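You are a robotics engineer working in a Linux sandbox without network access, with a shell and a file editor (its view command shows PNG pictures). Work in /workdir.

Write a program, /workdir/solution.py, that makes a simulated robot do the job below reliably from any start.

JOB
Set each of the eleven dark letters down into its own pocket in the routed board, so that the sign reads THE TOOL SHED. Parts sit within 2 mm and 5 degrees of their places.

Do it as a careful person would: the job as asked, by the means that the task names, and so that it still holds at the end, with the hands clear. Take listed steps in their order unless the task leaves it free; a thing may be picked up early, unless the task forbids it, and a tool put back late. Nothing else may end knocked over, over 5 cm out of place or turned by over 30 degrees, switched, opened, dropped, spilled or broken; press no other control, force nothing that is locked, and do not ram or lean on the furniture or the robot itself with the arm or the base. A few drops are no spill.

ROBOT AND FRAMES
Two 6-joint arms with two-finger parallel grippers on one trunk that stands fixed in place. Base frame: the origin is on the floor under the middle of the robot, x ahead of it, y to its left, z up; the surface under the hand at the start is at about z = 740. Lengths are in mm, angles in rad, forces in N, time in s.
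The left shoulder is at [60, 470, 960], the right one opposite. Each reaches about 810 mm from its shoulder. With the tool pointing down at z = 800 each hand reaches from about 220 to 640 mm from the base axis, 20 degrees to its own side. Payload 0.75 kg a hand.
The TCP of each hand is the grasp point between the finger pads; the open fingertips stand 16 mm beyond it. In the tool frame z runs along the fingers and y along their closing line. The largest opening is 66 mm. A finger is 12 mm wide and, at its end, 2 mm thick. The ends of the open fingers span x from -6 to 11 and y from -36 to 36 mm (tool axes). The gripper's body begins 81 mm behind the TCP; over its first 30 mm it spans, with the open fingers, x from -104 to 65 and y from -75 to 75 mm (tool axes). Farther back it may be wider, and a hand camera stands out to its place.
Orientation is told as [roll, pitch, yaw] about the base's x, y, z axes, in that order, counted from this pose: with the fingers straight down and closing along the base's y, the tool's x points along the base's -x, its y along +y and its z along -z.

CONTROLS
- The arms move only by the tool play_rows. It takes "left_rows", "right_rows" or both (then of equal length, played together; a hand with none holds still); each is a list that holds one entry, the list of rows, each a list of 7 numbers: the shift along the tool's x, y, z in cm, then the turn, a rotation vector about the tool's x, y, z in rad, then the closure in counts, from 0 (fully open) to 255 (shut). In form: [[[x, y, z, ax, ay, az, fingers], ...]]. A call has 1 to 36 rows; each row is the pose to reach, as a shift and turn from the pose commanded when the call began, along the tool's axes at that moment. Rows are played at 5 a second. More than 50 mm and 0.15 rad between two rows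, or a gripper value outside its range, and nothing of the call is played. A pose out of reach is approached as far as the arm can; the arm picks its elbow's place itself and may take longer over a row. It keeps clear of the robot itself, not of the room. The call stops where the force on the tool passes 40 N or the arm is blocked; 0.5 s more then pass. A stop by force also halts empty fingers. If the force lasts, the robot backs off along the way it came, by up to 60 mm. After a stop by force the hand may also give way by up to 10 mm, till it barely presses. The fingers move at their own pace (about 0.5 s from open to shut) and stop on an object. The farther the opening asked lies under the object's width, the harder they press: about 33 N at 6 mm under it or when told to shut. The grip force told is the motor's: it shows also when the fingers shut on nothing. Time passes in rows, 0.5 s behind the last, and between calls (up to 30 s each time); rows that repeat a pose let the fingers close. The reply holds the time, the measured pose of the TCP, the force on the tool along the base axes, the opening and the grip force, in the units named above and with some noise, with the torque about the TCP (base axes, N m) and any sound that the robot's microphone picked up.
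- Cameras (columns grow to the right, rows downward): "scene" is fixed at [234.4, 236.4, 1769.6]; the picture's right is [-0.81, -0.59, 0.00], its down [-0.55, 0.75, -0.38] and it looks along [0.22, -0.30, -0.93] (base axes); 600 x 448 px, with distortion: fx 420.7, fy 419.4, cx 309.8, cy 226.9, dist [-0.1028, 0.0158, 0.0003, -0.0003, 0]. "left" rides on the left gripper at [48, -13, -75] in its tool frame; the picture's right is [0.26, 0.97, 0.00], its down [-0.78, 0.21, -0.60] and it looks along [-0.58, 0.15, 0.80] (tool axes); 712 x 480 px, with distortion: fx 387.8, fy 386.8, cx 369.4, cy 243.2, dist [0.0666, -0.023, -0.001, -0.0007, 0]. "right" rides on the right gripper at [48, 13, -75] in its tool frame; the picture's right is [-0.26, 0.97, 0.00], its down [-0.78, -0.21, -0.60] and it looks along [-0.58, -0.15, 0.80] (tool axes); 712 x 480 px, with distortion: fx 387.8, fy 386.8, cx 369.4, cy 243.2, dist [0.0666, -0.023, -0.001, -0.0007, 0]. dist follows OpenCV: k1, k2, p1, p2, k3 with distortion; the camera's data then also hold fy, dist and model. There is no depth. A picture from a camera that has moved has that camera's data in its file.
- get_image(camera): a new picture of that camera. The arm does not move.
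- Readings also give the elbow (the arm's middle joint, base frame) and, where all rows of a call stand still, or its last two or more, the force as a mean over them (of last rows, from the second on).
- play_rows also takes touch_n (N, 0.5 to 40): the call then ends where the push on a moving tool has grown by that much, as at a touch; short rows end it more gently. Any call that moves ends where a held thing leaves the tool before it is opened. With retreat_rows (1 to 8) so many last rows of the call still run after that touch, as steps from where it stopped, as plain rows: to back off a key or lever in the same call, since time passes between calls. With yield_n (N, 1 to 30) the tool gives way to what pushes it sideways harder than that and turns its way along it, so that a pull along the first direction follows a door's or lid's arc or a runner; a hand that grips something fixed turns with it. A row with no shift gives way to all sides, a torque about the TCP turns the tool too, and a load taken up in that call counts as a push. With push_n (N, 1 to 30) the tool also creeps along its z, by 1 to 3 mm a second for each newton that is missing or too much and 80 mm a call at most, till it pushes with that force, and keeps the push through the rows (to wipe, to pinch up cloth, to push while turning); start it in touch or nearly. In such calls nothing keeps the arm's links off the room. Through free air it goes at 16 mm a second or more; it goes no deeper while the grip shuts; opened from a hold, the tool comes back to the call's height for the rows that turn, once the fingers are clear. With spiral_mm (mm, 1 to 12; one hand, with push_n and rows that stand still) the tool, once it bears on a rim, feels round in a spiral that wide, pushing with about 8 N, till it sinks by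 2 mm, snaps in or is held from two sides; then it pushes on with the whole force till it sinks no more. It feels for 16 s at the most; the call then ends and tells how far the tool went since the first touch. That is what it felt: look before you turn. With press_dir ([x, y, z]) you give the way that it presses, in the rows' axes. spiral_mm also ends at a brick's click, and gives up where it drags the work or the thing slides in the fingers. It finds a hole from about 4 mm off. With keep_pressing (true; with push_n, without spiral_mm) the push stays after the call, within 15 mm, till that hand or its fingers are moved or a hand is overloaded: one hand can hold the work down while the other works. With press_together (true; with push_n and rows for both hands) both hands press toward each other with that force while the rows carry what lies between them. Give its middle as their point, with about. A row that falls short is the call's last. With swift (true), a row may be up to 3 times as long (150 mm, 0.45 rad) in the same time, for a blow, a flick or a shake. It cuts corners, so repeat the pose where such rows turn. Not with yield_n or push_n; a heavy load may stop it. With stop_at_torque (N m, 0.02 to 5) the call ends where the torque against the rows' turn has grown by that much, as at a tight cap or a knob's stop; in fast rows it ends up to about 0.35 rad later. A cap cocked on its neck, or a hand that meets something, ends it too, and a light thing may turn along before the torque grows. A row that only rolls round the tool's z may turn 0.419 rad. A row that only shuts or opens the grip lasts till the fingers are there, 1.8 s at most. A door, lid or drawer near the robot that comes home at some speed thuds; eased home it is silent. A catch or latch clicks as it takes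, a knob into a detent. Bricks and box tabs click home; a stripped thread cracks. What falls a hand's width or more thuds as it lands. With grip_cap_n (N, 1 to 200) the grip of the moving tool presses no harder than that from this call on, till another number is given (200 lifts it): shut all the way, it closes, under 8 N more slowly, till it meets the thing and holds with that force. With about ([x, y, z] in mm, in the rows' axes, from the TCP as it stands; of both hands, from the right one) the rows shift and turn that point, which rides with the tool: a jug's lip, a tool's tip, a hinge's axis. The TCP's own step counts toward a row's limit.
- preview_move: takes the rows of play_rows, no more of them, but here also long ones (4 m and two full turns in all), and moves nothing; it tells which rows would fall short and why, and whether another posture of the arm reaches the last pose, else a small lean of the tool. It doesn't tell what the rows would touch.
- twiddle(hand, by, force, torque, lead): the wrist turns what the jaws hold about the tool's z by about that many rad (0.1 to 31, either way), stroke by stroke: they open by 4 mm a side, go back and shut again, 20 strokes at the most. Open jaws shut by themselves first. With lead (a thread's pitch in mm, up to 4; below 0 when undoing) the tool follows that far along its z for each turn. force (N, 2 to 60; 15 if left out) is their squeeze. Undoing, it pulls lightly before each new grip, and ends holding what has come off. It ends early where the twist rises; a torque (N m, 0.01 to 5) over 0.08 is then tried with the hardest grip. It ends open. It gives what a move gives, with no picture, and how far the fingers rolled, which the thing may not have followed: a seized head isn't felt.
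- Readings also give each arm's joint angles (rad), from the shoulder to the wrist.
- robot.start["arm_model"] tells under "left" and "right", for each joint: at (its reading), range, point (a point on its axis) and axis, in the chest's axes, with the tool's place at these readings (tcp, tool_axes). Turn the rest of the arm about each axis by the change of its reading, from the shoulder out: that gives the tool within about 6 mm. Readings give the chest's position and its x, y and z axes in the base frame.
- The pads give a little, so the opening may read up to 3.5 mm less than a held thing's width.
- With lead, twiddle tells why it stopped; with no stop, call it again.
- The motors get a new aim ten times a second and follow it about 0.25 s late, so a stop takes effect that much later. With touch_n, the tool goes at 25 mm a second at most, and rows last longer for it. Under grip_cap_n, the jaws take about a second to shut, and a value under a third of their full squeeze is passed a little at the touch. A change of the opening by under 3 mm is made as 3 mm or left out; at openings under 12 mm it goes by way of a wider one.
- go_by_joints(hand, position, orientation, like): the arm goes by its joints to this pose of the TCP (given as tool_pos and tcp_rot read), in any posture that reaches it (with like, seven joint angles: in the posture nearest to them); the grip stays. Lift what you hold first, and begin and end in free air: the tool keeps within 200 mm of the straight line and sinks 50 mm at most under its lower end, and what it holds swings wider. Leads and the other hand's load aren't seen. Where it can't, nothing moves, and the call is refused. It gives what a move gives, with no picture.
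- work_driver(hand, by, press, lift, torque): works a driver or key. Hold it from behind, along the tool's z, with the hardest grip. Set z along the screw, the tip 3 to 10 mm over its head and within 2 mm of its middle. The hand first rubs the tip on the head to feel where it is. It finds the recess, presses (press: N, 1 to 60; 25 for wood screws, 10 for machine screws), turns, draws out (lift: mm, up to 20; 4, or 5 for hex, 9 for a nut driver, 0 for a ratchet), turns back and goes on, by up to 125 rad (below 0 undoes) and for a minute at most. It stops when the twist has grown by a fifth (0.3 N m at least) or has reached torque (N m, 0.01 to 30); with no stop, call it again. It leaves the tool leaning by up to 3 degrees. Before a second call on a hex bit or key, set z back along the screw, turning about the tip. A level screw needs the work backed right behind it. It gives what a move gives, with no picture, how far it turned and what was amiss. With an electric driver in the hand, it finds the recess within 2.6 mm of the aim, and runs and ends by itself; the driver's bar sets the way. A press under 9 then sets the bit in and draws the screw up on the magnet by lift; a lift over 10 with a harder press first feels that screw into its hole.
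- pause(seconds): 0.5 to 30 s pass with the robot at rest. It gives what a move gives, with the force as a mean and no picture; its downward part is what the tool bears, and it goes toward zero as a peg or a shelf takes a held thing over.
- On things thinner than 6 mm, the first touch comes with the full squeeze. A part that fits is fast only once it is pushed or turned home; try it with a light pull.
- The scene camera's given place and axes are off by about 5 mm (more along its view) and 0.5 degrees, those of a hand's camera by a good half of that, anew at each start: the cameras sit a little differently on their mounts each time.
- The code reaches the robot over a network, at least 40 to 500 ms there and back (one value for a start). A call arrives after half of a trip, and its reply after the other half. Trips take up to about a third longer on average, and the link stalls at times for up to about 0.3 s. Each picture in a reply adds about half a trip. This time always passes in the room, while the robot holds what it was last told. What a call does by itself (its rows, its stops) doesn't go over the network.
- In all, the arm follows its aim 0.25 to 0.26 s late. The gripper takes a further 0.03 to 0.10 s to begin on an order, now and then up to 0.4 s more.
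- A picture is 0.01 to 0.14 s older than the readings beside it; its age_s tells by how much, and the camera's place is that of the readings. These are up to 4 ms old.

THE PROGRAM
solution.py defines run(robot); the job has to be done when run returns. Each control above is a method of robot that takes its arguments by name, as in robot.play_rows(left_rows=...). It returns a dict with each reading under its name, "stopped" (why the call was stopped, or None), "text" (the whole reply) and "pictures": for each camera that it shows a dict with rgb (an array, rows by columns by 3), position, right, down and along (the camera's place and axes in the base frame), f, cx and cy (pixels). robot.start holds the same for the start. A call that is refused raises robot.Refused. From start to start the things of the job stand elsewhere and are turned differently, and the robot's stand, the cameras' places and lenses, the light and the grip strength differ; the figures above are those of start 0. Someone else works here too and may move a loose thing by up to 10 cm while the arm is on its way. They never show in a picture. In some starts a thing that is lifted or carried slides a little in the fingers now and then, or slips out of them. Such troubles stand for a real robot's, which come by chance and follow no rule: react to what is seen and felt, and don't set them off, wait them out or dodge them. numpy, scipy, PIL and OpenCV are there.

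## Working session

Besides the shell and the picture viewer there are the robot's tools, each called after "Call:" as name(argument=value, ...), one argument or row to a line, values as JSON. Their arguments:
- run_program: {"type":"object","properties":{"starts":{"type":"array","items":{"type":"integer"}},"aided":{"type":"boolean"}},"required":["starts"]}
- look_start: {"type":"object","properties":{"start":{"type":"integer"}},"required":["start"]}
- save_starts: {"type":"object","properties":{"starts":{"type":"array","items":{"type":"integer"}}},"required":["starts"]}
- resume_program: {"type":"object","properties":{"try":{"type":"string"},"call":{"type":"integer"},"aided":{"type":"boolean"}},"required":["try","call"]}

Start 0 reads:
t: 0.0
left_tool_pos: [347.7, 67.0, 1020.3]
left_tcp_rot: [0.01, 0.009, -0.002]
left_ft_force: [-2.2, 0.2, -0.2]
left_wrist_torque: [-0.02, -0.04, 0.01]
left_finger_gap: 65.9
left_grasp_force: 0.1
left_joint angles: [0.949, 0.513, 0.0, 0.965, 0.002, 1.677, 0.948]
left_elbow: [176.0, 307.8, 1192.1]
right_tool_pos: [312.3, -167.8, 1057.7]
right_tcp_rot: [-0.007, 0.007, 0.002]
right_ft_force: [0.6, -0.2, 0.1]
right_wrist_torque: [-0.03, 0.01, 0.02]
right_finger_gap: 65.9
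right_grasp_force: 0.1
right_joint angles: [0.874, 0.122, 0.0, 1.426, 0.002, 1.604, 0.873]
right_elbow: [120.9, -397.1, 1250.1]
chest position: [0.0, -0.2, 960.0]
chest axes: [[1.0, -0.0002, 0.0], [0.0002, 1.0, 0.0], [0.0, 0.0, 1.0]]
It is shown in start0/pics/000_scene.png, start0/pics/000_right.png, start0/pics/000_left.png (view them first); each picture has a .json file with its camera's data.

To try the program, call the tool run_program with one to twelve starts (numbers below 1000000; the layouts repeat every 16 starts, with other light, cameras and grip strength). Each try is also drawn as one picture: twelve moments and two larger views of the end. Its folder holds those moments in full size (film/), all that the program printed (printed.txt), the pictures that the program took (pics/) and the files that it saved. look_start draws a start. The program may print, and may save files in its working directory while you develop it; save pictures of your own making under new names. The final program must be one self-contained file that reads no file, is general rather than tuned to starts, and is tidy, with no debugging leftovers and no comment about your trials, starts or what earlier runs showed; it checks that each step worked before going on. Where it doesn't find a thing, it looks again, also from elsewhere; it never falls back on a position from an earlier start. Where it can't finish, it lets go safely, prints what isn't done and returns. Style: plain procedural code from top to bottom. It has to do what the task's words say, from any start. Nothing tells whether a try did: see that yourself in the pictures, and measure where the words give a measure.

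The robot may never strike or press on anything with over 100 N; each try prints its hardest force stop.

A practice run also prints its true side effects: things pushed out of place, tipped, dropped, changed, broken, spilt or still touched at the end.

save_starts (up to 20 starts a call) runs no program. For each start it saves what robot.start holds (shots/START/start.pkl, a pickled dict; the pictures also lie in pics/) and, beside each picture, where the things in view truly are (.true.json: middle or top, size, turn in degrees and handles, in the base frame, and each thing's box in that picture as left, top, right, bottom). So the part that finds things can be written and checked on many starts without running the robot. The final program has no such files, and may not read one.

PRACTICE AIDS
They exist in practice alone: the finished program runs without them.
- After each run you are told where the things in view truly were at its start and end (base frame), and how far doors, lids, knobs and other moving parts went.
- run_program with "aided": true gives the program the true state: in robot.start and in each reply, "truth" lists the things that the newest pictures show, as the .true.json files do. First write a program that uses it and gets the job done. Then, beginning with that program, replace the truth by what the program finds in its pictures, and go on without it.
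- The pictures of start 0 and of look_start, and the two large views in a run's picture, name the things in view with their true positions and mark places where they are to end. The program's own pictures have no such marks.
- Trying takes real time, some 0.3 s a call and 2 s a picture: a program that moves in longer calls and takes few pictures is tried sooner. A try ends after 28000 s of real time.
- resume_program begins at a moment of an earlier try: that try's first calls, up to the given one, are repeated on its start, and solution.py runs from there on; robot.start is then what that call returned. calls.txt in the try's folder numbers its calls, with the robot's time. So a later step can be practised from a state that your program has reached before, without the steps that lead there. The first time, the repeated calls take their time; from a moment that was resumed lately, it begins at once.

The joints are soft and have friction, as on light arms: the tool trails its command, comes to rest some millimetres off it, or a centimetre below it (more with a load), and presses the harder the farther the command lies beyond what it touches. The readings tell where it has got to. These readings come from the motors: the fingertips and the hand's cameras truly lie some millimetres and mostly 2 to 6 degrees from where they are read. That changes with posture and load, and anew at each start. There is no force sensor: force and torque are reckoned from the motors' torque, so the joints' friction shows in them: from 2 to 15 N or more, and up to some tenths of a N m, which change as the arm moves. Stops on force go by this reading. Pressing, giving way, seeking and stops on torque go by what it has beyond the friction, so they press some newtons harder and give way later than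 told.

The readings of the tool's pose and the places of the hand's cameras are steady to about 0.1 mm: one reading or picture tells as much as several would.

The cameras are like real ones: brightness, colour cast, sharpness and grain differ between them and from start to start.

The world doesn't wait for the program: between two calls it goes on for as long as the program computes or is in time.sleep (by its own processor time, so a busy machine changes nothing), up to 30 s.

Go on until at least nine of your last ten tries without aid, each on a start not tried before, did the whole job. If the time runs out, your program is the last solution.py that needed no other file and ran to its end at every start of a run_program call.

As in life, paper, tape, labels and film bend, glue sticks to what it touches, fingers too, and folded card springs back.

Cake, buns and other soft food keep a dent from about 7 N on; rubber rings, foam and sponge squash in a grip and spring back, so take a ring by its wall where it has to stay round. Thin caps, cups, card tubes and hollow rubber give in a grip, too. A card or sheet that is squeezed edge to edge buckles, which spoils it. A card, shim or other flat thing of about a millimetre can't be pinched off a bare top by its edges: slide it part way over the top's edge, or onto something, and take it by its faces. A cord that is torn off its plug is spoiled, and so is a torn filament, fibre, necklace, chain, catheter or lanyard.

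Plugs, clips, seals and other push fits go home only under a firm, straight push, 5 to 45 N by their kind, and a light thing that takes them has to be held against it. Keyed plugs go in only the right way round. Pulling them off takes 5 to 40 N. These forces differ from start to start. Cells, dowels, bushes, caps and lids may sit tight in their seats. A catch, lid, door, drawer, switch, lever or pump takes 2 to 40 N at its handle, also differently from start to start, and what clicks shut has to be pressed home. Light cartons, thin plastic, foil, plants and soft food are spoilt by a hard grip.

```bash
cd /workdir; ls -laR . | head -50; cat start0/pics/*.json; nproc; free -g; python3 -c "import cv2, scipy, numpy; print(cv2.__version__, scipy.__version__, numpy.__version__)"; pip list 2>/dev/null
```

```text
.:
total 16
drwxr-xr-x  4 agent agent 4096 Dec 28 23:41 .
drwxr-xr-x 22 root  root  4096 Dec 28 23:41 ..
drwxr-xr-x  2 agent agent 4096 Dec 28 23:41 pics
drwxr-xr-x  3 agent agent 4096 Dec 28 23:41 start0

./pics:
total 8
drwxr-xr-x 2 agent agent 4096 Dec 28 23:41 .
drwxr-xr-x 4 agent agent 4096 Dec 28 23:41 ..

./start0:
total 12
drwxr-xr-x 3 agent agent 4096 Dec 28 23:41 .
drwxr-xr-x 4 agent agent 4096 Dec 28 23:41 ..
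drwxr-xr-x 2 agent agent 4096 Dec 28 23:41 pics

./start0/pics:
total 1204
drwxr-xr-x 2 agent agent   4096 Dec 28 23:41 .
drwxr-xr-x 3 agent agent   4096 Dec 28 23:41 ..
-rw-r--r-- 1 agent agent    272 Jan  1  1970 000_left.json
-rw-r--r-- 1 agent agent 480220 Jan  1  1970 000_left.png
-rw-r--r-- 1 agent agent    277 Jan  1  1970 000_right.json
-rw-r--r-- 1 agent agent 391110 Jan  1  1970 000_right.png
-rw-r--r-- 1 agent agent    274 Jan  1  1970 000_scene.json
-rw-r--r-- 1 agent agent 332912 Jan  1  1970 000_scene.png
{"position": [300.4, 53.0, 1095.9], "right": [-0.2554, 0.9668, 0.0124], "down": [0.7817, 0.1989, 0.591], "along": [0.5689, 0.1606, -0.8065], "f": 387.8, "cx": 369.4, "cy": 243.2, "fy": 386.8, "dist": [0.0666, -0.023, -0.001, -0.0007, 0], "model": "radial", "age_s": 0.105}{"position": [264.5, -155.9, 1132.0], "right": [0.2534, 0.9673, -0.0084], "down": [0.7805, -0.1994, 0.5924], "along": [0.5713, -0.1566, -0.8056], "f": 387.8, "cx": 369.4, "cy": 243.2, "fy": 386.8, "dist": [0.0666, -0.023, -0.001, -0.0007, 0], "model": "radial", "age_s": 0.108}{"position": [234.4, 236.4, 1769.6], "right": [-0.8053, -0.5928, 0.0], "down": [-0.5493, 0.7462, -0.3762], "along": [0.223, -0.303, -0.9265], "f": 420.7, "cx": 309.8, "cy": 226.9, "fy": 419.4, "dist": [-0.1028, 0.0158, 0.0003, -0.0003, 0], "model": "radial", "age_s": 0.107}2
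               total        used        free      shared  buff/cache   available
Mem:               3           0           3           0           0           3
Swap:              0           0           0
4.12.0 1.16.1 2.3.5
```

View /workdir/start0/pics/000_scene.png

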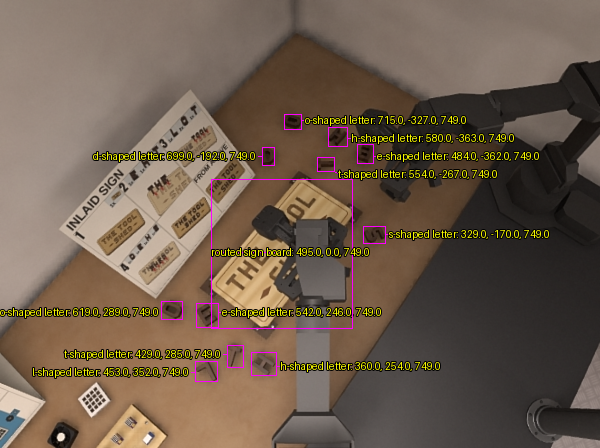

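View /workdir/start0/pics/000_right.png

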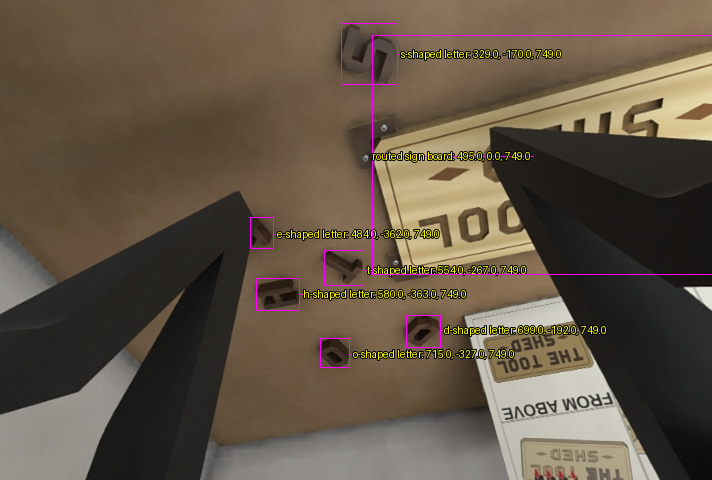

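View /workdir/start0/pics/000_left.png

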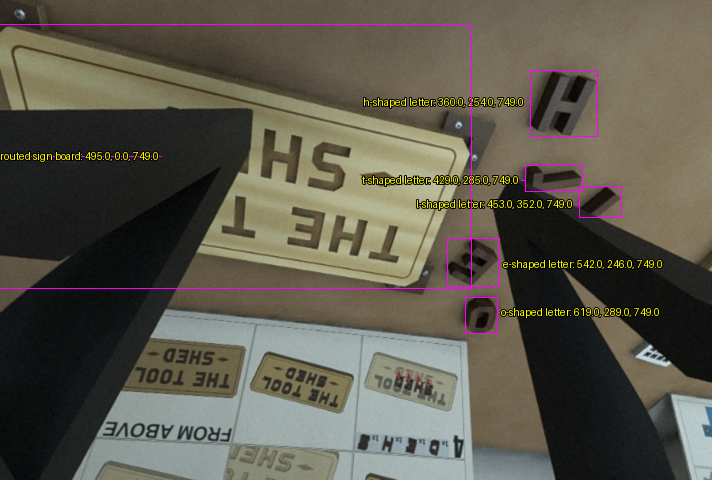

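Call:
save_starts(
  starts=[0,1,2,3,4,5,6,7,8,9,10,11,12,13,14,15],
)

```text
shots/0: start.pkl, pics/000_scene.true.json, pics/000_right.true.json, pics/000_left.true.json
shots/1: start.pkl, pics/000_scene.true.json, pics/000_right.true.json, pics/000_left.true.json
shots/2: start.pkl, pics/000_scene.true.json, pics/000_right.true.json, pics/000_left.true.json
shots/3: start.pkl, pics/000_scene.true.json, pics/000_right.true.json, pics/000_left.true.json
shots/4: start.pkl, pics/000_scene.true.json, pics/000_right.true.json, pics/000_left.true.json
shots/5: start.pkl, pics/000_scene.true.json, pics/000_right.true.json, pics/000_left.true.json
shots/6: start.pkl, pics/000_scene.true.json, pics/000_right.true.json, pics/000_left.true.json
shots/7: start.pkl, pics/000_scene.true.json, pics/000_right.true.json, pics/000_left.true.json
shots/8: start.pkl, pics/000_scene.true.json, pics/000_right.true.json, pics/000_left.true.json
shots/9: start.pkl, pics/000_scene.true.json, pics/000_right.true.json, pics/000_left.true.json
shots/10: start.pkl, pics/000_scene.true.json, pics/000_right.true.json, pics/000_left.true.json
shots/11: start.pkl, pics/000_scene.true.json, pics/000_right.true.json, pics/000_left.true.json
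shots/12: start.pkl, pics/000_scene.true.json, pics/000_right.true.json, pics/000_left.true.json
shots/13: start.pkl, pics/000_scene.true.json, pics/000_right.true.json, pics/000_left.true.json
shots/14: start.pkl, pics/000_scene.true.json, pics/000_right.true.json, pics/000_left.true.json
shots/15: start.pkl, pics/000_scene.true.json, pics/000_right.true.json, pics/000_left.true.json
```

```bash
cd /workdir; ls -la shots/0 shots/0/pics; cat shots/0/pics/000_scene.true.json; echo; python3 -c "
import pickle
d=pickle.load(open('shots/0/start.pkl','rb'))
for k,v in d.items():
    if k=='pictures':
        for c,p in v.items(): print(c,{a:(b.shape if a=='rgb' else b) for a,b in p.items()})
    else: print(k,repr(v))
"
```

```text
shots/0:
total 2808
drwxr-xr-x  3 agent agent    4096 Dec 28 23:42 .
drwxr-xr-x 18 agent agent    4096 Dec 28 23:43 ..
drwxr-xr-x  2 agent agent    4096 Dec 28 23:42 pics
-rw-r--r--  1 agent agent 2861938 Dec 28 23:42 start.pkl

shots/0/pics:
total 1228
drwxr-xr-x 2 agent agent   4096 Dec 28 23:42 .
drwxr-xr-x 3 agent agent   4096 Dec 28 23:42 ..
-rw-r--r-- 1 agent agent    272 Jan  1  1970 000_left.json
-rw-r--r-- 1 agent agent 495086 Jan  1  1970 000_left.png
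-rw-r--r-- 1 agent agent   1946 Jan  1  1970 000_left.true.json
-rw-r--r-- 1 agent agent    277 Jan  1  1970 000_right.json
-rw-r--r-- 1 agent agent 395687 Jan  1  1970 000_right.png
-rw-r--r-- 1 agent agent   1975 Jan  1  1970 000_right.true.json
-rw-r--r-- 1 agent agent    274 Jan  1  1970 000_scene.json
-rw-r--r-- 1 agent agent 328136 Jan  1  1970 000_scene.png
-rw-r--r-- 1 agent agent   2123 Jan  1  1970 000_scene.true.json
{"time_s": 0.0, "things": [{"name": "t-shaped letter", "centre": [554.0, -267.0, 749.0], "size": [32.0, 46.0, 18.0], "yaw": -52.0, "tilt": 0, "foot_top_z": [740.0, 758.0], "box": [317, 157, 334, 171]}, {"name": "h-shaped letter", "centre": [360.0, 254.0, 749.0], "size": [32.0, 46.0, 18.0], "yaw": -86.0, "tilt": 0, "foot_top_z": [740.0, 758.0], "box": [251, 352, 276, 375]}, {"name": "e-shaped letter", "centre": [484.0, -362.0, 749.0], "size": [32.0, 46.0, 18.0], "yaw": 14.0, "tilt": 0, "foot_top_z": [740.0, 758.0], "box": [357, 144, 373, 163]}, {"name": "t-shaped letter", "centre": [429.0, 285.0, 749.0], "size": [32.0, 46.0, 18.0], "yaw": -158.0, "tilt": 0, "foot_top_z": [740.0, 758.0], "box": [227, 345, 243, 367]}, {"name": "o-shaped letter", "centre": [619.0, 289.0, 749.0], "size": [32.0, 46.0, 18.0], "yaw": -77.0, "tilt": 0, "foot_top_z": [740.0, 758.0], "box": [161, 301, 182, 319]}, {"name": "o-shaped letter", "centre": [715.0, -327.0, 749.0], "size": [32.0, 46.0, 18.0], "yaw": -73.0, "tilt": 0, "foot_top_z": [740.0, 758.0], "box": [284, 114, 301, 129]}, {"name": "l-shaped letter", "centre": [453.0, 352.0, 749.0], "size": [32.0, 46.0, 18.0], "yaw": 67.0, "tilt": 0, "foot_top_z": [740.0, 758.0], "box": [195, 361, 217, 381]}, {"name": "s-shaped letter", "centre": [329.0, -170.0, 749.0], "size": [32.0, 46.0, 18.0], "yaw": -34.0, "tilt": 0, "foot_top_z":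 [740.0, 758.0], "box": [363, 226, 385, 243]}, {"name": "h-shaped letter", "centre": [580.0, -363.0, 749.0], "size": [32.0, 46.0, 18.0], "yaw": -2.0, "tilt": 0, "foot_top_z": [740.0, 758.0], "box": [328, 127, 347, 146]}, {"name": "e-shaped letter", "centre": [542.0, 246.0, 749.0], "size": [32.0, 46.0, 18.0], "yaw": -109.0, "tilt": 0, "foot_top_z": [740.0, 758.0], "box": [196, 303, 218, 327]}, {"name": "d-shaped letter", "centre": [699.0, -192.0, 749.0], "size": [32.0, 46.0, 18.0], "yaw": -140.0, "tilt": 0, "foot_top_z": [740.0, 758.0], "box": [262, 147, 274, 165]}, {"name": "routed sign board", "centre": [495.0, 0.0, 749.0], "size": [380.0, 180.0, 18.0], "yaw": -90.0, "tilt": 0, "foot_top_z": [740.0, 758.0], "box": [211, 179, 352, 328]}]}
stopped None
text 't: 0.0\nleft_tool_pos: [347.7, 67.0, 1020.3]\nleft_tcp_rot: [0.01, 0.009, -0.002]\nleft_ft_force: [-2.2, 0.2, -0.2]\nleft_wrist_torque: [-0.02, -0.04, 0.01]\nleft_finger_gap: 65.9\nleft_grasp_force: 0.1\nleft_joint angles: [0.949, 0.513, 0.0, 0.965, 0.002, 1.677, 0.948]\nleft_elbow: [176.0, 307.8, 1192.1]\nright_tool_pos: [312.3, -167.8, 1057.7]\nright_tcp_rot: [-0.007, 0.007, 0.002]\nright_ft_force: [0.6, -0.2, 0.1]\nright_wrist_torque: [-0.03, 0.01, 0.02]\nright_finger_gap: 65.9\nright_grasp_force: 0.1\nright_joint angles: [0.874, 0.122, 0.0, 1.426, 0.002, 1.604, 0.873]\nright_elbow: [120.9, -397.1, 1250.1]\nchest position: [0.0, -0.2, 960.0]\nchest axes: [[1.0, -0.0002, 0.0], [0.0002, 1.0, 0.0], [0.0, 0.0, 1.0]]'
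t 0.0
left_tool_pos [347.7, 67.0, 1020.3]
left_tcp_rot [0.01, 0.009, -0.002]
left_ft_force [-2.2, 0.2, -0.2]
left_wrist_torque [-0.02, -0.04, 0.01]
left_finger_gap 65.9
left_grasp_force 0.1
left_joint angles [0.949, 0.513, 0.0, 0.965, 0.002, 1.677, 0.948]
left_elbow [176.0, 307.8, 1192.1]
right_tool_pos [312.3, -167.8, 1057.7]
right_tcp_rot [-0.007, 0.007, 0.002]
right_ft_force [0.6, -0.2, 0.1]
right_wrist_torque [-0.03, 0.01, 0.02]
right_finger_gap 65.9
right_grasp_force 0.1
right_joint angles [0.874, 0.122, 0.0, 1.426, 0.002, 1.604, 0.873]
right_elbow [120.9, -397.1, 1250.1]
chest position [0.0, -0.2, 960.0]
chest axes [[1.0, -0.0002, 0.0], [0.0002, 1.0, 0.0], [0.0, 0.0, 1.0]]
scene {'position': array([ 234.4,  236.4, 1769.6]), 'right': array([-0.8053, -0.5928,  0.    ]), 'down': array([-0.5493,  0.7462, -0.3762]), 'along': array([ 0.223 , -0.303 , -0.9265]), 'f': 420.7, 'cx': 309.8, 'cy': 226.9, 'fy': 419.4, 'dist': array([-0.1028,  0.0158,  0.0003, -0.0003,  0.    ]), 'model': 'radial', 'age_s': 0.107, 'rgb': (448, 600, 3)}
right {'position': array([ 264.5, -155.9, 1132. ]), 'right': array([ 0.2534,  0.9673, -0.0084]), 'down': array([ 0.7805, -0.1994,  0.5924]), 'along': array([ 0.5713, -0.1566, -0.8056]), 'f': 387.8, 'cx': 369.4, 'cy': 243.2, 'fy': 386.8, 'dist': array([ 0.0666, -0.023 , -0.001 , -0.0007,  0.    ]), 'model': 'radial', 'age_s': 0.108, 'rgb': (480, 712, 3)}
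left {'position': array([ 300.4,   53. , 1095.9]), 'right': array([-0.2554,  0.9668,  0.0124]), 'down': array([0.7817, 0.1989, 0.591 ]), 'along': array([ 0.5689,  0.1606, -0.8065]), 'f': 387.8, 'cx': 369.4, 'cy': 243.2, 'fy': 386.8, 'dist': array([ 0.0666, -0.023 , -0.001 , -0.0007,  0.    ]), 'model': 'radial', 'age_s': 0.105, 'rgb': (480, 712, 3)}
arm_model {'left': {'at': [0.94981, 0.5126, 0.0, 0.96534, 0.00262, 1.67779, 0.94824], 'range': [[-3.05433, 3.05433], [-1.81514, 1.22173], [0.0, 0.0], [0.03491, 3.10669], [-3.05433, 3.05433], [-1.8326, 2.19911], [-3.05433, 3.05433]], 'point': [[60.0, 470.0, -48.0], [60.0, 470.0, 0.0], [60.0, 470.0, 0.0], [175.8, 308.1, 232.2], [291.7, 146.2, 250.8], [349.6, 65.2, 260.1], [348.5, 66.2, 155.3]], 'axis': [[0.0, 0.0, -1.0], [0.8133, 0.5818, 0.0], [0.0, 0.0, 0.0], [0.8133, 0.5818, 0.0], [-0.5793, 0.8098, -0.0927], [0.8134, 0.5816, -0.0025], [0.0103, -0.01, 0.9999]], 'slides': [False, False, False, False, False, False, False], 'tcp': [347.6, 67.2, 60.3], 'tool_axes': [[-1.0, 0.0011, 0.0095], [0.0012, 0.9999, 0.01], [-0.0095, 0.01, -0.9999]]}, 'right': {'at': [0.87493, 0.12252, 0.0, 1.42593, 0.0014, 1.60343, 0.87214], 'range': [[-3.05433, 3.05433], [-1.81514, 1.22173], [0.0, 0.0], [0.03491, 3.10669], [-3.05433, 3.05433], [-1.8326, 2.19911], [-3.05433, 3.05433]], 'point': [[60.0, -470.0, -48.1], [60.0, -470.0, 0.0], [60.0, -470.0, 0.0], [121.4, -396.5, 290.5], [249.5, -243.0, 295.0], [313.6, -166.3, 297.2], [312.8, -167.0, 192.5]], 'axis': [[0.0, 0.0, 1.0], [-0.7675, 0.641, 0.0], [0.0, 0.0, 0.0], [-0.7675, 0.641, 0.0], [0.6408, 0.7674, 0.0224], [-0.7676, 0.641, 0.0015], [-0.0077, -0.0069, -0.9999]], 'slides': [False, False, False, False, False, False, False], 'tcp': [312.2, -167.7, 97.5], 'tool_axes': [[-1.0, -0.0021, 0.0069], [-0.0021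, 1.0, -0.0069], [-0.0069, -0.0069, -1.0]]}}
```

Call:
look_start(
  start=1,
)

```text
t: 0.0
left_tool_pos: [347.1, 71.9, 1039.5]
left_tcp_rot: [0.012, 0.009, 0.0]
left_ft_force: [0.1, 0.9, -0.8]
left_wrist_torque: [0.01, -0.02, 0.01]
left_finger_gap: 66.0
left_grasp_force: 0.1
left_joint angles: [0.946, 0.506, 0.0, 0.913, 0.0, 1.738, 0.944]
left_elbow: [174.9, 310.0, 1194.1]
right_tool_pos: [369.2, -196.8, 1031.9]
right_tcp_rot: [-0.007, 0.007, 0.002]
right_ft_force: [0.1, -0.6, 0.1]
right_wrist_torque: [0.01, 0.02, 0.0]
right_finger_gap: 66.0
right_grasp_force: 0.1
right_joint angles: [0.724, 0.188, 0.0, 1.422, 0.0, 1.541, 0.721]
right_elbow: [146.1, -394.0, 1243.9]
chest position: [-0.0, -0.0, 959.9]
chest axes: [[1.0, 0.0, 0.0], [0.0, 1.0, 0.0], [0.0, 0.0, 1.0]]
pictures: runs/002_start1/pics/000_scene.png, runs/002_start1/pics/000_right.png, runs/002_start1/pics/000_left.png
```

```bash
cd /workdir; python3 -c "
import cv2, numpy as np, json
ims=[cv2.imread(f'shots/{i}/pics/000_scene.png') for i in range(16)]
print([i.shape for i in ims])
for k in range(4):
    cv2.imwrite(f'pics/scenes{k}.png', np.vstack([np.hstack(ims[4*k:4*k+2]),np.hstack(ims[4*k+2:4*k+4])]))
for i in range(16):
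    t=json.load(open(f'shots/{i}/pics/000_scene.true.json'))
    print(i, json.load(open(f'shots/{i}/pics/000_scene.json'))['position'])
    print('   ', ' '.join('%s(%d,%d,%d|%d)'%(x['name'][0],*x['centre'],x['yaw']) for x in t['things']), set(tuple(x['size']) for x in t['things']), set(x['tilt'] for x in t['things']))
"
```

```text
[(448, 600, 3), (448, 600, 3), (448, 600, 3), (448, 600, 3), (448, 600, 3), (448, 600, 3), (448, 600, 3), (448, 600, 3), (448, 600, 3), (448, 600, 3), (448, 600, 3), (448, 600, 3), (448, 600, 3), (448, 600, 3), (448, 600, 3), (448, 600, 3)]
0 [234.4, 236.4, 1769.6]
    t(554,-267,749|-52) h(360,254,749|-86) e(484,-362,749|14) t(429,285,749|-158) o(619,289,749|-77) o(715,-327,749|-73) l(453,352,749|67) s(329,-170,749|-34) h(580,-363,749|-2) e(542,246,749|-109) d(699,-192,749|-140) r(495,0,749|-90) {(32.0, 46.0, 18.0), (380.0, 180.0, 18.0)} {0}
1 [289.5, 715.7, 1539.1]
    t(533,-281,749|-85) h(407,276,749|-135) e(457,-379,749|-27) t(490,353,749|172) o(664,285,749|-42) o(682,-369,749|-135) l(397,383,749|100) s(454,-278,749|-84) h(567,-373,749|32) e(552,256,749|-123) d(612,-273,749|-154) r(495,0,749|-90) {(32.0, 46.0, 18.0), (380.0, 180.0, 18.0)} {0}
2 [-208.7, 926.6, 2185.4]
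    t(434,-250,749|-69) h(377,279,749|-113) e(346,-312,749|20) t(463,288,749|-168) o(624,308,749|-97) o(649,-361,749|-106) l(447,359,749|85) s(345,-200,749|-49) h(614,-297,749|-5) e(547,270,749|-97) d(709,-254,749|-141) r(495,0,749|-90) {(32.0, 46.0, 18.0), (380.0, 180.0, 18.0)} {0}
3 [252.1, 260.5, 1809.5]
    t(530,-295,749|-87) h(371,287,749|-110) e(374,-278,749|-24) t(490,376,749|147) o(625,288,749|-59) o(625,-261,749|-99) l(452,293,749|104) s(463,-264,749|-81) h(655,-327,749|-12) e(554,269,749|-106) d(696,-240,749|-159) r(495,0,749|-90) {(32.0, 46.0, 18.0), (380.0, 180.0, 18.0)} {0}
4 [-147.6, 907.7, 2153.1]
    t(497,-277,749|-108) h(460,261,749|-137) e(478,-366,749|-40) t(607,374,749|-174) o(628,260,749|-82) o(762,-288,749|-86) l(445,347,749|108) s(413,-257,749|-52) h(584,-381,749|27) e(552,257,749|-101) d(674,-262,749|-162) r(495,0,749|-90) {(32.0, 46.0, 18.0), (380.0, 180.0, 18.0)} {0}
5 [-185.0, 786.4, 2255.0]
    t(507,-319,749|-70) h(444,279,749|-85) e(369,-334,749|-10) t(614,321,749|168) o(684,280,749|-40) o(760,-297,749|-101) l(386,337,749|99) s(330,-153,749|-18) h(582,-365,749|38) e(540,257,749|-110) d(671,-285,749|176) r(495,0,749|-90) {(32.0, 46.0, 18.0), (380.0, 180.0, 18.0)} {0}
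6 [155.8, -347.8, 2125.4]
    t(550,-270,749|-72) h(427,279,749|-89) e(475,-372,749|-13) t(666,351,749|150) o(625,288,749|-88) o(706,-310,749|-61) l(349,246,749|116) s(476,-269,749|-46) h(563,-359,749|21) e(542,269,749|-90) d(619,-281,749|-153) r(495,0,749|-90) {(32.0, 46.0, 18.0), (380.0, 180.0, 18.0)} {0}
7 [235.1, 42.0, 1795.2]
    t(576,-287,749|-93) h(371,253,749|-74) e(439,-370,749|-10) t(558,360,749|-171) o(640,300,749|-51) o(750,-306,749|-92) l(453,279,749|95) s(410,-285,749|-56) h(596,-382,749|-2) e(564,258,749|-87) d(647,-283,749|-164) r(495,0,749|-90) l(768,1,873|-93) {(420.0, 193.0, 265.0), (32.0, 46.0, 18.0), (380.0, 180.0, 18.0)} {0}
8 [-138.9, 966.8, 2254.7]
    t(556,-262,749|-97) h(474,275,749|-68) e(335,-224,749|-14) t(435,375,749|169) o(625,271,749|-90) o(708,-347,749|-58) l(342,274,749|52) s(466,-278,749|-63) h(631,-350,749|33) e(545,257,749|-116) d(637,-264,749|-152) r(495,0,749|-90) {(32.0, 46.0, 18.0), (380.0, 180.0, 18.0)} {0}
9 [247.5, 759.7, 1511.3]
    t(526,-242,749|-58) h(469,250,749|-70) e(475,-340,749|-4) t(449,395,749|156) o(647,260,749|-46) o(656,-381,749|-91) l(354,334,749|82) s(356,-259,749|-52) h(631,-288,749|44) e(559,260,749|-97) d(664,-156,749|-157) r(495,0,749|-90) {(32.0, 46.0, 18.0), (380.0, 180.0, 18.0)} {0}
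10 [145.2, -490.1, 1638.8]
    t(478,-303,749|-108) h(389,274,749|-78) e(450,-374,749|13) t(588,386,749|178) o(641,284,749|-71) o(628,-366,749|-78) l(465,265,749|61) s(326,-236,749|-17) h(508,-386,749|13) e(539,263,749|-112) d(637,-231,749|-170) r(495,0,749|-90) {(32.0, 46.0, 18.0), (380.0, 180.0, 18.0)} {0}
11 [-279.2, 887.9, 2228.5]
    t(525,-253,749|-83) h(339,194,749|-114) e(356,-319,749|-43) t(431,263,749|-176) o(617,308,749|-95) o(648,-382,749|-93) l(478,375,749|44) s(455,-277,749|-38) h(531,-371,749|19) e(533,253,749|-117) d(604,-284,749|-175) r(495,0,749|-90) {(32.0, 46.0, 18.0), (380.0, 180.0, 18.0)} {0}
12 [-18.1, 987.7, 2262.8]
    t(555,-257,749|-98) h(402,269,749|-102) e(327,-298,749|-10) t(493,368,749|-154) o(627,249,749|-105) o(727,-333,749|-104) l(410,362,749|114) s(400,-295,749|-77) h(481,-360,749|21) e(548,277,749|-109) d(625,-278,749|-143) r(495,0,749|-90) {(32.0, 46.0, 18.0), (380.0, 180.0, 18.0)} {0}
13 [223.9, 787.2, 1378.6]
    t(511,-243,749|-58) h(344,261,749|-132) e(358,-288,749|20) t(560,384,749|-157) o(636,282,749|-74) o(632,-265,749|-66) l(450,264,749|70) s(463,-309,749|-71) h(594,-368,749|-27) e(534,267,749|-123) d(716,-220,749|-149) r(495,0,749|-90) {(32.0, 46.0, 18.0), (380.0, 180.0, 18.0)} {0}
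14 [15.7, 695.4, 1917.3]
    t(435,-287,749|-58) h(393,244,749|-85) e(400,-376,749|-3) t(569,342,749|174) o(644,312,749|-58) o(686,-356,749|-103) l(370,334,749|44) s(343,-140,749|-27) h(574,-383,749|-15) e(550,245,749|-113) d(673,-274,749|-166) r(495,0,749|-90) l(735,7,873|-88) {(420.0, 193.0, 265.0), (32.0, 46.0, 18.0), (380.0, 180.0, 18.0)} {0}
15 [210.7, 101.8, 1816.3]
    t(486,-279,749|-97) h(413,269,749|-104) e(418,-360,749|-2) t(558,334,749|-161) o(647,290,749|-59) o(609,-357,749|-107) l(480,381,749|89) s(354,-251,749|-71) h(498,-341,749|-10) e(531,263,749|-107) d(651,-281,749|-141) r(495,0,749|-90) {(32.0, 46.0, 18.0), (380.0, 180.0, 18.0)} {0}
```

View /workdir/pics/scenes0.png

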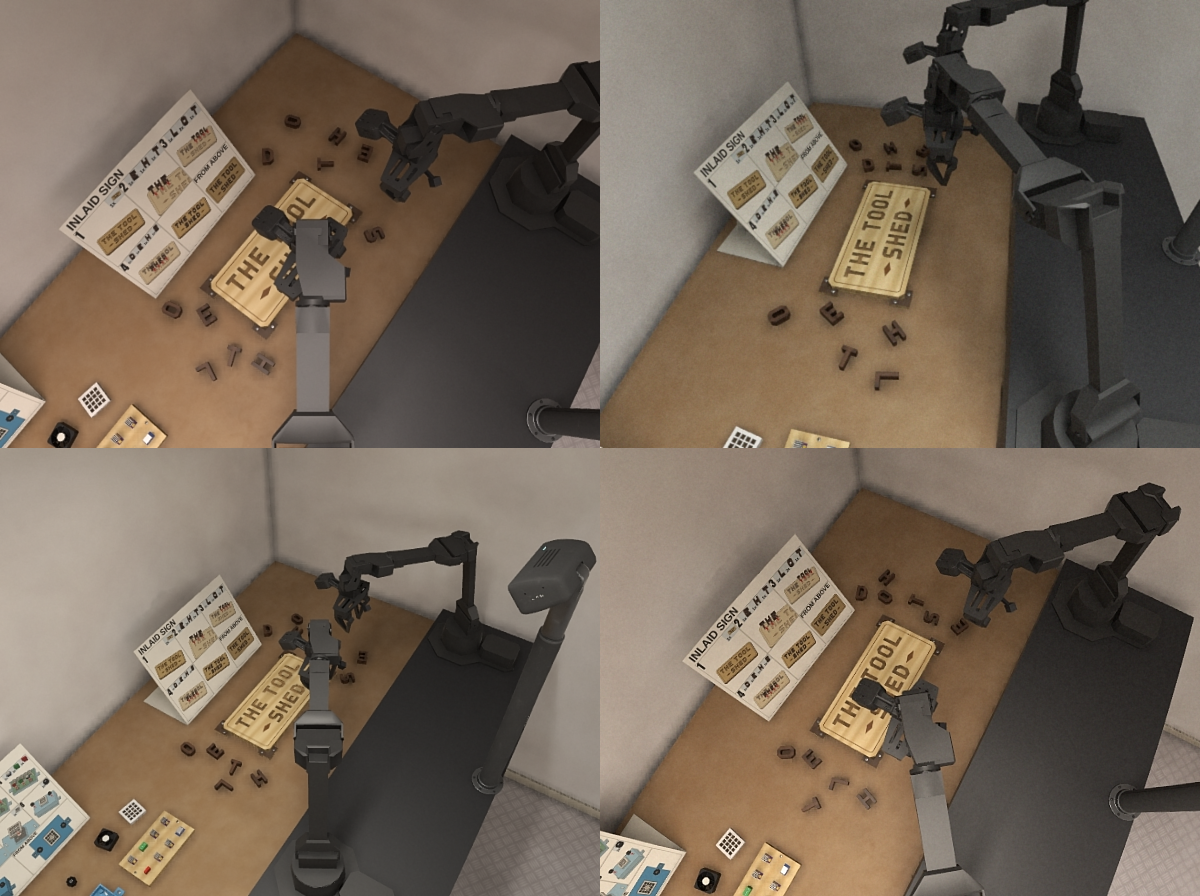

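View /workdir/pics/scenes1.png

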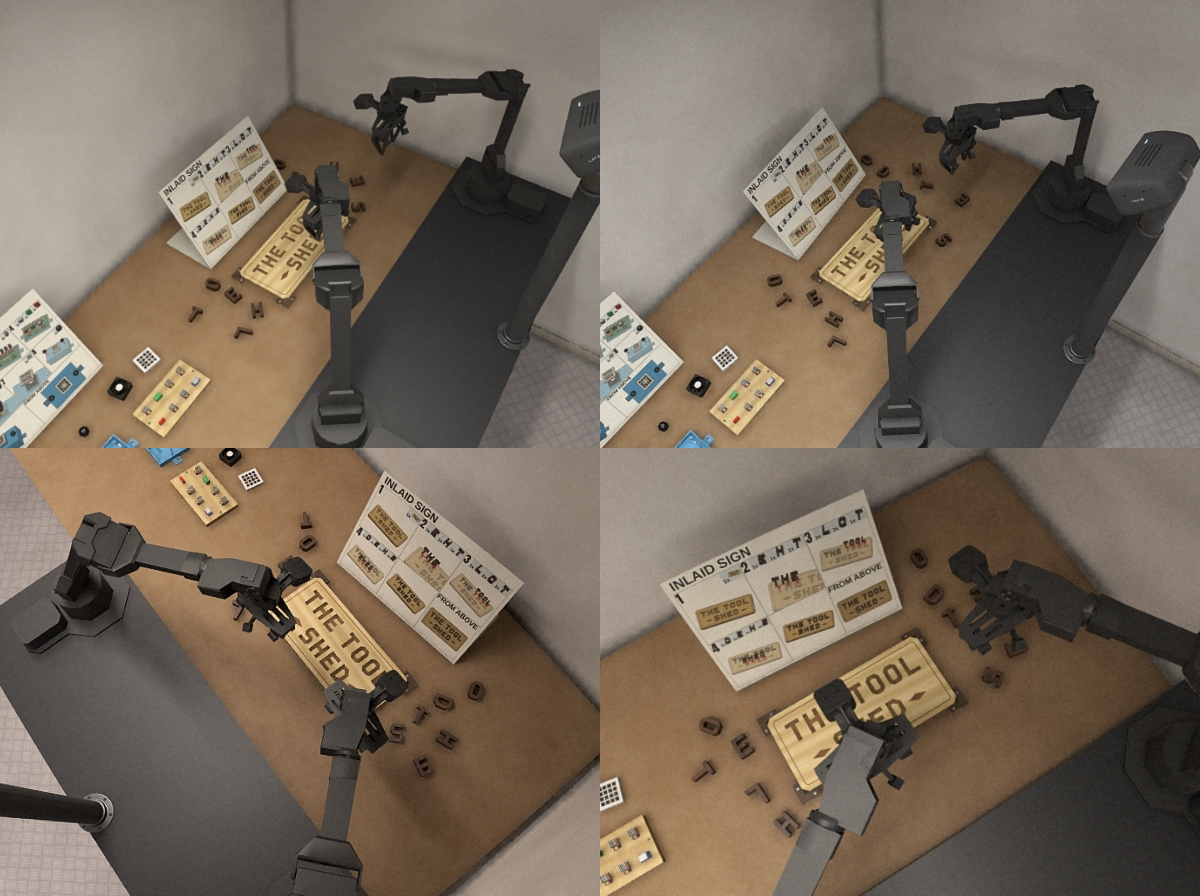

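```bash
mkdir -p /workdir/dev; cd /workdir; cat > dev/base0.py <<'EOF'
import numpy as np, cv2, pickle, time
from scipy.spatial.transform import Rotation as Rot
DOWN=np.diag([-1.,1.,-1.])
def rv(v): return Rot.from_rotvec(v).as_matrix()
def logr(R): return Rot.from_matrix(R).as_rotvec()
def pose(r,h):
    return np.array(r[h+'_tool_pos'],float), Rot.from_euler('xyz',r[h+'_tcp_rot']).as_matrix()@DOWN
def ori(yaw,lean):
    # lean>0: fingers point toward tool -x side (away from camera)
    return rv([0,0,np.radians(yaw)])@rv([0,-np.radians(lean),0])@DOWN
S={}
LOG=[]
def rec(tag,r):
    LOG.append((tag,{k:v for k,v in r.items()}))
    S['r']={**S.get('r',{}),**r}
    return r
def move(robot,h,p,R,g,step=25,astep=0.1,hold=0,**kw):
    p0,R0=pose(S['r'],h)
    d=R0.T@(np.array(p)-p0); w=logr(R0.T@R)
    n=int(max(1,np.ceil(np.linalg.norm(d)/step),np.ceil(np.linalg.norm(w)/astep)))
    n=min(n,36-hold)
    rows=[[*(d*k/n/10),*(w*k/n),g] for k in range(1,n+1)]
    rows+= [rows[-1]]*hold
    t=time.time()
    r=rec('move',robot.play_rows(**{h+'_rows':[[list(map(float,x)) for x in rows]]},**kw))
    p1,R1=pose(r,h)
    print(h,'move n',n,'err',np.round(p1-p,1),np.round(np.degrees(logr(R1@R.T)),2),'F',r[h+'_ft_force'],'stop',r['stopped'],'pics',list(r.get('pictures',{})),'t',r['t'],'real %.1f'%(time.time()-t))
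    return r
def snap(robot,c):
    t=time.time()
    r=rec('snap',robot.get_image(camera=c))
    print('snap',c,'real %.1f'%(time.time()-t))
    return r
EOF
cat > dev/e1.py <<'EOF'
def run(robot):
    rec('start',robot.start)
    print([a for a in dir(robot) if not a.startswith('_')])
    r=move(robot,'right',[300,-330,1000],ori(0,0),0)
    print(r['text'])
    r=move(robot,'left',[440,90,900],ori(0,0),0)
    r=snap(robot,'left'); print(r['text']); print(r.keys())
    for p,y,l in [([440,90,900],0,-15),([470,130,830],0,-15),([400,30,830],0,-10),([440,60,800],0,0),([440,60,780],0,10),([450,250,850],0,-20),([360,254,790],0,0)]:
        move(robot,'left',p,ori(y,l),0)
        move(robot,'left',p,ori(y,l),0)
        snap(robot,'left')
    move(robot,'left',[360,254,830],ori(0,0),255,hold=4); snap(robot,'left')
    move(robot,'left',[300,330,1000],ori(0,0),0)
    for p,y,l in [([420,-90,900],0,0),([440,-90,900],0,-15),([470,-130,830],0,-15),([400,-30,830],0,-10),([500,-300,900],0,-15)]:
        move(robot,'right',p,ori(y,l),0)
        move(robot,'right',p,ori(y,l),0)
        snap(robot,'right')
    move(robot,'right',[300,-330,1000],ori(0,0),0)
    snap(robot,'scene')
    print(robot.preview_move(right_rows=[[[-45,0,20,0,0,0,0]]])['text'])
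    pickle.dump(LOG,open('log.pkl','wb'))
EOF
cat dev/base0.py dev/e1.py > solution.py
```

```text
(no output)
```

Call:
run_program(
  starts=[0],
  aided=true,
)

```text
start 0: the program ran to its end; ended at 42 s after 45 calls; force stops 0; side effects: none; picture: runs/003_start0/film.png
truly, at the start (base frame, mm): t-shaped letter middle [554.0, -267.0, 749.0], turned -52.0 degrees; h-shaped letter middle [360.0, 254.0, 749.0], turned -86.0 degrees; e-shaped letter middle [484.0, -362.0, 749.0], turned 14.0 degrees; t-shaped letter middle [429.0, 285.0, 749.0], turned -158.0 degrees; o-shaped letter middle [619.0, 289.0, 749.0], turned -77.0 degrees; o-shaped letter middle [715.0, -327.0, 749.0], turned -73.0 degrees; l-shaped letter middle [453.0, 352.0, 749.0], turned 67.0 degrees; s-shaped letter middle [329.0, -170.0, 749.0], turned -34.0 degrees; h-shaped letter middle [580.0, -363.0, 749.0], turned -2.0 degrees; e-shaped letter middle [542.0, 246.0, 749.0], turned -109.0 degrees; d-shaped letter middle [699.0, -192.0, 749.0], turned -140.0 degrees; routed sign board middle [495.0, 0.0, 749.0], turned -90.0 degrees
truly, at the end (base frame, mm): t-shaped letter middle [554.0, -267.0, 749.0], turned -52.0 degrees; h-shaped letter middle [360.0, 254.0, 749.0], turned -86.0 degrees; e-shaped letter middle [484.0, -362.0, 749.0], turned 14.0 degrees; t-shaped letter middle [429.0, 285.0, 749.0], turned -158.0 degrees; o-shaped letter middle [619.0, 289.0, 749.0], turned -77.0 degrees; o-shaped letter middle [715.0, -327.0, 749.0], turned -73.0 degrees; l-shaped letter middle [453.0, 352.0, 749.0], turned 67.0 degrees; s-shaped letter middle [329.0, -170.0, 749.0], turned -34.0 degrees; h-shaped letter middle [580.0, -363.0, 749.0], turned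 -2.0 degrees; e-shaped letter middle [542.0, 246.0, 749.0], turned -109.0 degrees; d-shaped letter middle [699.0, -192.0, 749.0], turned -140.0 degrees; radio module middle [463.0, 537.0, 758.0], turned -90.0 degrees; motor driver middle [463.0, 582.0, 760.0], turned -90.0 degrees; motor driver middle [517.0, 537.0, 760.0], turned -90.0 degrees; motor driver middle [517.0, 582.0, 760.0], turned -90.0 degrees; terminal block middle [517.0, 627.0, 759.0], turned -90.0 degrees
F [14.3, -16.6, -3.3] stop None pics [] t 12.8 real 0.5
snap left real 0.6
left move n 2 err [1.4 1.2 0.1] [-0.   -0.03 -0.06] F [12.8, -14.8, -5.0] stop None pics [] t 13.9 real 0.6
left move n 1 err [0.9 0.6 0.3] [-0.   -0.2  -0.23] F [10.2, -11.3, -4.3] stop None pics [] t 14.7 real 0.4
snap left real 0.6
left move n 9 err [-4.  -3.1 -4.2] [-0.75  0.51  0.16] F [-1.1, 0.5, -6.8] stop None pics [] t 17.1 real 1.5
left move n 1 err [-0.9 -0.1 -1. ] [-0.48  0.17  0.06] F [-2.1, 0.4, -6.6] stop None pics [] t 17.9 real 0.7
snap left real 0.6
left move n 5 err [7.1 0.  8.1] [ 0.29 -0.63 -0.11] F [9.1, -6.0, -4.1] stop None pics [] t 19.5 real 1.0
left move n 1 err [1.1 0.4 3.2] [-0.17 -0.57  0.23] F [7.7, -4.6, -2.5] stop None pics [] t 20.3 real 0.5
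snap left real 0.6
left move n 2 err [-4.   1.9 -6.7] [0.51 0.4  0.23] F [-0.6, 0.6, -7.2] stop None pics [] t 22.2 real 1.1
snap left real 0.8
left move n 8 err [-0.3  1.3 -0.9] [-0.52 -0.17 -0.46] F [0.3, -1.4, -6.0] stop None pics [] t 24.4 real 1.3
right move n 12 err [-0.7 -1.4  5. ] [ 0.4  -0.17  0.  ] F [-10.6, -11.0, -2.5] stop None pics [] t 27.4 real 1.8
right move n 1 err [1.3 0.9 0.5] [-0.17 -0.17 -0.  ] F [-10.2, -12.4, -2.2] stop None pics [] t 28.1 real 0.7
snap right real 0.6
right move n 3 err [-0.8  0.7 -0.1] [-0.22 -0.5  -0.06] F [-16.9, -13.9, -2.6] stop None pics [] t 29.4 real 0.7
right move n 1 err [ 0.1  1.  -0.1] [-0.22  0.24  0.06] F [0.1, 0.2, 2.9] stop None pics [] t 30.4 real 0.5
snap right real 0.6
right move n 4 err [-0.3  3.2  3.8] [ 0.61 -0.1   0.12] F [3.1, 2.8, 4.4] stop None pics [] t 31.9 real 0.8
right move n 1 err [ 0.1 -0.8 -3.2] [-0.17  0.3   0.27] F [-16.7, -11.9, 0.3] stop None pics [] t 32.6 real 0.4
snap right real 0.7
right move n 5 err [-0.3 -5.5 -3.7] [-0.23  0.37 -0.13] F [-11.4, -11.7, -0.7] stop None pics [] t 34.3 real 0.9
right move n 1 err [2.  1.6 3.2] [ 0.11 -0.2  -0.19] F [-13.4, -16.0, -0.5] stop None pics [] t 35.0 real 0.4
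snap right real 0.5
right move n 12 err [ -4.2   1.7 -18.6] [-0.27  1.9  -0.15] F [-2.4, -1.3, -5.3] stop None pics [] t 38.1 real 1.5
right move n 1 err [-0.2  0.7 -1.7] [ 0.22  0.18 -0.17] F [-1.5, 0.7, -6.2] stop None pics [] t 38.9 real 0.6
snap right real 0.5
right move n 10 err [ 1.1 -1.3  7.6] [ 0.4  -1.72  0.18] F [9.1, 3.9, 1.7] stop None pics [] t 41.6 real 1.3
snap scene real 0.5
right hand would fall short: row 1 (row 1: the arm is stretched; short by 120.0 mm and 0.0 rad; no clear posture reaches the last pose from here)
```

```bash
cd /workdir; ls -R runs/003_start0; cat runs/003_start0/printed.txt | head -70; cat runs/003_start0/calls.txt | head
```

```text
runs/003_start0:
calls.txt
film
film.png
log.pkl
pics
printed.txt
solution.py

runs/003_start0/film:
00_0s.png
01_5s.png
02_11s.png
03_11s.png
04_17s.png
05_22s.png
06_27s.png
07_33s.png
08_38s.png
09_38s.png
10_42s.png
11_42s.png

runs/003_start0/pics:
000_left.json
000_left.png
000_right.json
000_right.png
000_scene.json
000_scene.png
003_left.json
003_left.png
007_left.json
007_left.png
010_left.json
010_left.png
014_left.json
014_left.png
017_left.json
017_left.png
020_left.json
020_left.png
024_left.json
024_left.png
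027_left.json
027_left.png
030_left.json
030_left.png
035_right.json
035_right.png
038_right.json
038_right.png
042_right.json
042_right.png
045_right.json
045_right.png
049_right.json
049_right.png
051_scene.json
051_scene.png
['Refused', 'start']
right move n 7 err [ 0.8  2.3 -2.4] [-0.17  0.63  0.12] F [8.2, 5.6, 2.5] stop None pics [] t 2.0 real 1.2
t: 2.0
left_tool_pos: [347.7, 67.1, 1020.2]
left_tcp_rot: [0.01, 0.009, -0.002]
left_ft_force: [3.0, -2.9, 2.6]
left_wrist_torque: [0.15, 0.11, -0.02]
left_finger_gap: 65.9
left_grasp_force: 0.0
left_joint angles: [0.949, 0.513, 0.0, 0.965, 0.002, 1.677, 0.948]
left_elbow: [176.0, 307.8, 1192.1]
right_tool_pos: [300.8, -327.7, 997.6]
right_tcp_rot: [-0.003, 0.011, 0.002]
right_ft_force: [8.2, 5.6, 2.5]
right_wrist_torque: [-0.16, 0.21, 0.0]
right_finger_gap: 65.9
right_grasp_force: 0.1
right_joint angles: [0.532, -0.23, 0.0, 2.03, 0.003, 1.353, 0.529]
right_elbow: [51.1, -475.2, 1266.0]
right joints allow a turn about the tool's z of: [2.443, -3.491]
chest position: [0.0, -0.2, 960.0]
chest axes: [[1.0, 0.0, 0.0], [0.0, 1.0, 0.0], [0.0, 0.0, 1.0]]
left move n 7 err [-2.4  1.7  4.6] [-0.    0.23  0.17] F [-11.6, 11.8, 0.3] stop None pics [] t 4.0 real 1.2
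snap left real 0.7
taken
dict_keys(['stopped', 'text', 'taken', 'truth', 'pictures'])
left move n 3 err [ 2.6 -2.8 -0.4] [-0.17 -0.68 -0.13] F [-16.3, 14.4, -2.6] stop None pics [] t 5.4 real 0.9
left move n 1 err [-0.1  0.1 -6.4] [ 0.22  0.58 -0.06] F [11.0, -9.8, 4.1] stop None pics [] t 6.2 real 0.7
snap left real 0.6
left move n 4 err [ 0.9 -2.3 11.6] [-0.66 -0.5   0.29] F [3.9, -3.4, 3.8] stop None pics [] t 7.6 real 0.8
left move n 1 err [-0.5  0.3 -0.3] [-0.39  0.01 -0.18] F [4.0, -3.2, 4.2] stop None pics [] t 8.4 real 0.4
snap left real 0.6
left move n 5 err [ 0.9  2.8 -5.5] [0.68 0.43 0.11] F [-15.0, 18.1, -0.6] stop None pics [] t 10.0 real 1.0
left move n 1 err [ 0.1  1.4 -7.5] [ 0.56  0.31 -0.1 ] F [10.1, -11.5, 1.3] stop None pics [] t 10.8 real 0.5
snap left real 0.8
left move n 3 err [ -6.6  -0.3 -10.9] [ 0.92  1.43 -0.01] F [14.3, -16.2, -4.1] stop None pics [] t 12.1 real 0.8
left move n 1 err [ 0.1  0.3 -0.5] [-0.11 -0.4  -0.  ] F [14.3, -16.6, -3.3] stop None pics [] t 12.8 real 0.5
snap left real 0.6
left move n 2 err [1.4 1.2 0.1] [-0.   -0.03 -0.06] F [12.8, -14.8, -5.0] stop None pics [] t 13.9 real 0.6
left move n 1 err [0.9 0.6 0.3] [-0.   -0.2  -0.23] F [10.2, -11.3, -4.3] stop None pics [] t 14.7 real 0.4
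snap left real 0.6
left move n 9 err [-4.  -3.1 -4.2] [-0.75  0.51  0.16] F [-1.1, 0.5, -6.8] stop None pics [] t 17.1 real 1.5
left move n 1 err [-0.9 -0.1 -1. ] [-0.48  0.17  0.06] F [-2.1, 0.4, -6.6] stop None pics [] t 17.9 real 0.7
snap left real 0.6
left move n 5 err [7.1 0.  8.1] [ 0.29 -0.63 -0.11] F [9.1, -6.0, -4.1] stop None pics [] t 19.5 real 1.0
left move n 1 err [1.1 0.4 3.2] [-0.17 -0.57  0.23] F [7.7, -4.6, -2.5] stop None pics [] t 20.3 real 0.5
snap left real 0.6
left move n 2 err [-4.   1.9 -6.7] [0.51 0.4  0.23] F [-0.6, 0.6, -7.2] stop None pics [] t 22.2 real 1.1
snap left real 0.8
left move n 8 err [-0.3  1.3 -0.9] [-0.52 -0.17 -0.46] F [0.3, -1.4, -6.0] stop None pics [] t 24.4 real 1.3
right move n 12 err [-0.7 -1.4  5. ] [ 0.4  -0.17  0.  ] F [-10.6, -11.0, -2.5] stop None pics [] t 27.4 real 1.8
right move n 1 err [1.3 0.9 0.5] [-0.17 -0.17 -0.  ] F [-10.2, -12.4, -2.2] stop None pics [] t 28.1 real 0.7
snap right real 0.6
right move n 3 err [-0.8  0.7 -0.1] [-0.22 -0.5  -0.06] F [-16.9, -13.9, -2.6] stop None pics [] t 29.4 real 0.7
right move n 1 err [ 0.1  1.  -0.1] [-0.22  0.24  0.06] F [0.1, 0.2, 2.9] stop None pics [] t 30.4 real 0.5
snap right real 0.6
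right move n 4 err [-0.3  3.2  3.8] [ 0.61 -0.1   0.12] F [3.1, 2.8, 4.4] stop None pics [] t 31.9 real 0.8
right move n 1 err [ 0.1 -0.8 -3.2] [-0.17  0.3   0.27] F [-16.7, -11.9, 0.3] stop None pics [] t 32.6 real 0.4
snap right real 0.7
right move n 5 err [-0.3 -5.5 -3.7] [-0.23  0.37 -0.13] F [-11.4, -11.7, -0.7] stop None pics [] t 34.3 real 0.9
right move n 1 err [2.  1.6 3.2] [ 0.11 -0.2  -0.19] F [-13.4, -16.0, -0.5] stop None pics [] t 35.0 real 0.4
snap right real 0.5
right move n 12 err [ -4.2   1.7 -18.6] [-0.27  1.9  -0.15] F [-2.4, -1.3, -5.3] stop None pics [] t 38.1 real 1.5
right move n 1 err [-0.2  0.7 -1.7] [ 0.22  0.18 -0.17] F [-1.5, 0.7, -6.2] stop None pics [] t 38.9 real 0.6
snap right real 0.5
right move n 10 err [ 1.1 -1.3  7.6] [ 0.4  -1.72  0.18] F [9.1, 3.9, 1.7] stop None pics [] t 41.6 real 1.3
snap scene real 0.5
right hand would fall short: row 1 (row 1: the arm is stretched; short by 120.0 mm and 0.0 rad; no clear posture reaches the last pose from here)
1 2.0 s play_rows
2 4.0 s play_rows
3 4.0 s get_image
4 5.4 s play_rows
5 6.2 s play_rows
6 6.2 s get_image
7 7.6 s play_rows
8 8.4 s play_rows
9 8.4 s get_image
10 10.0 s play_rows
```

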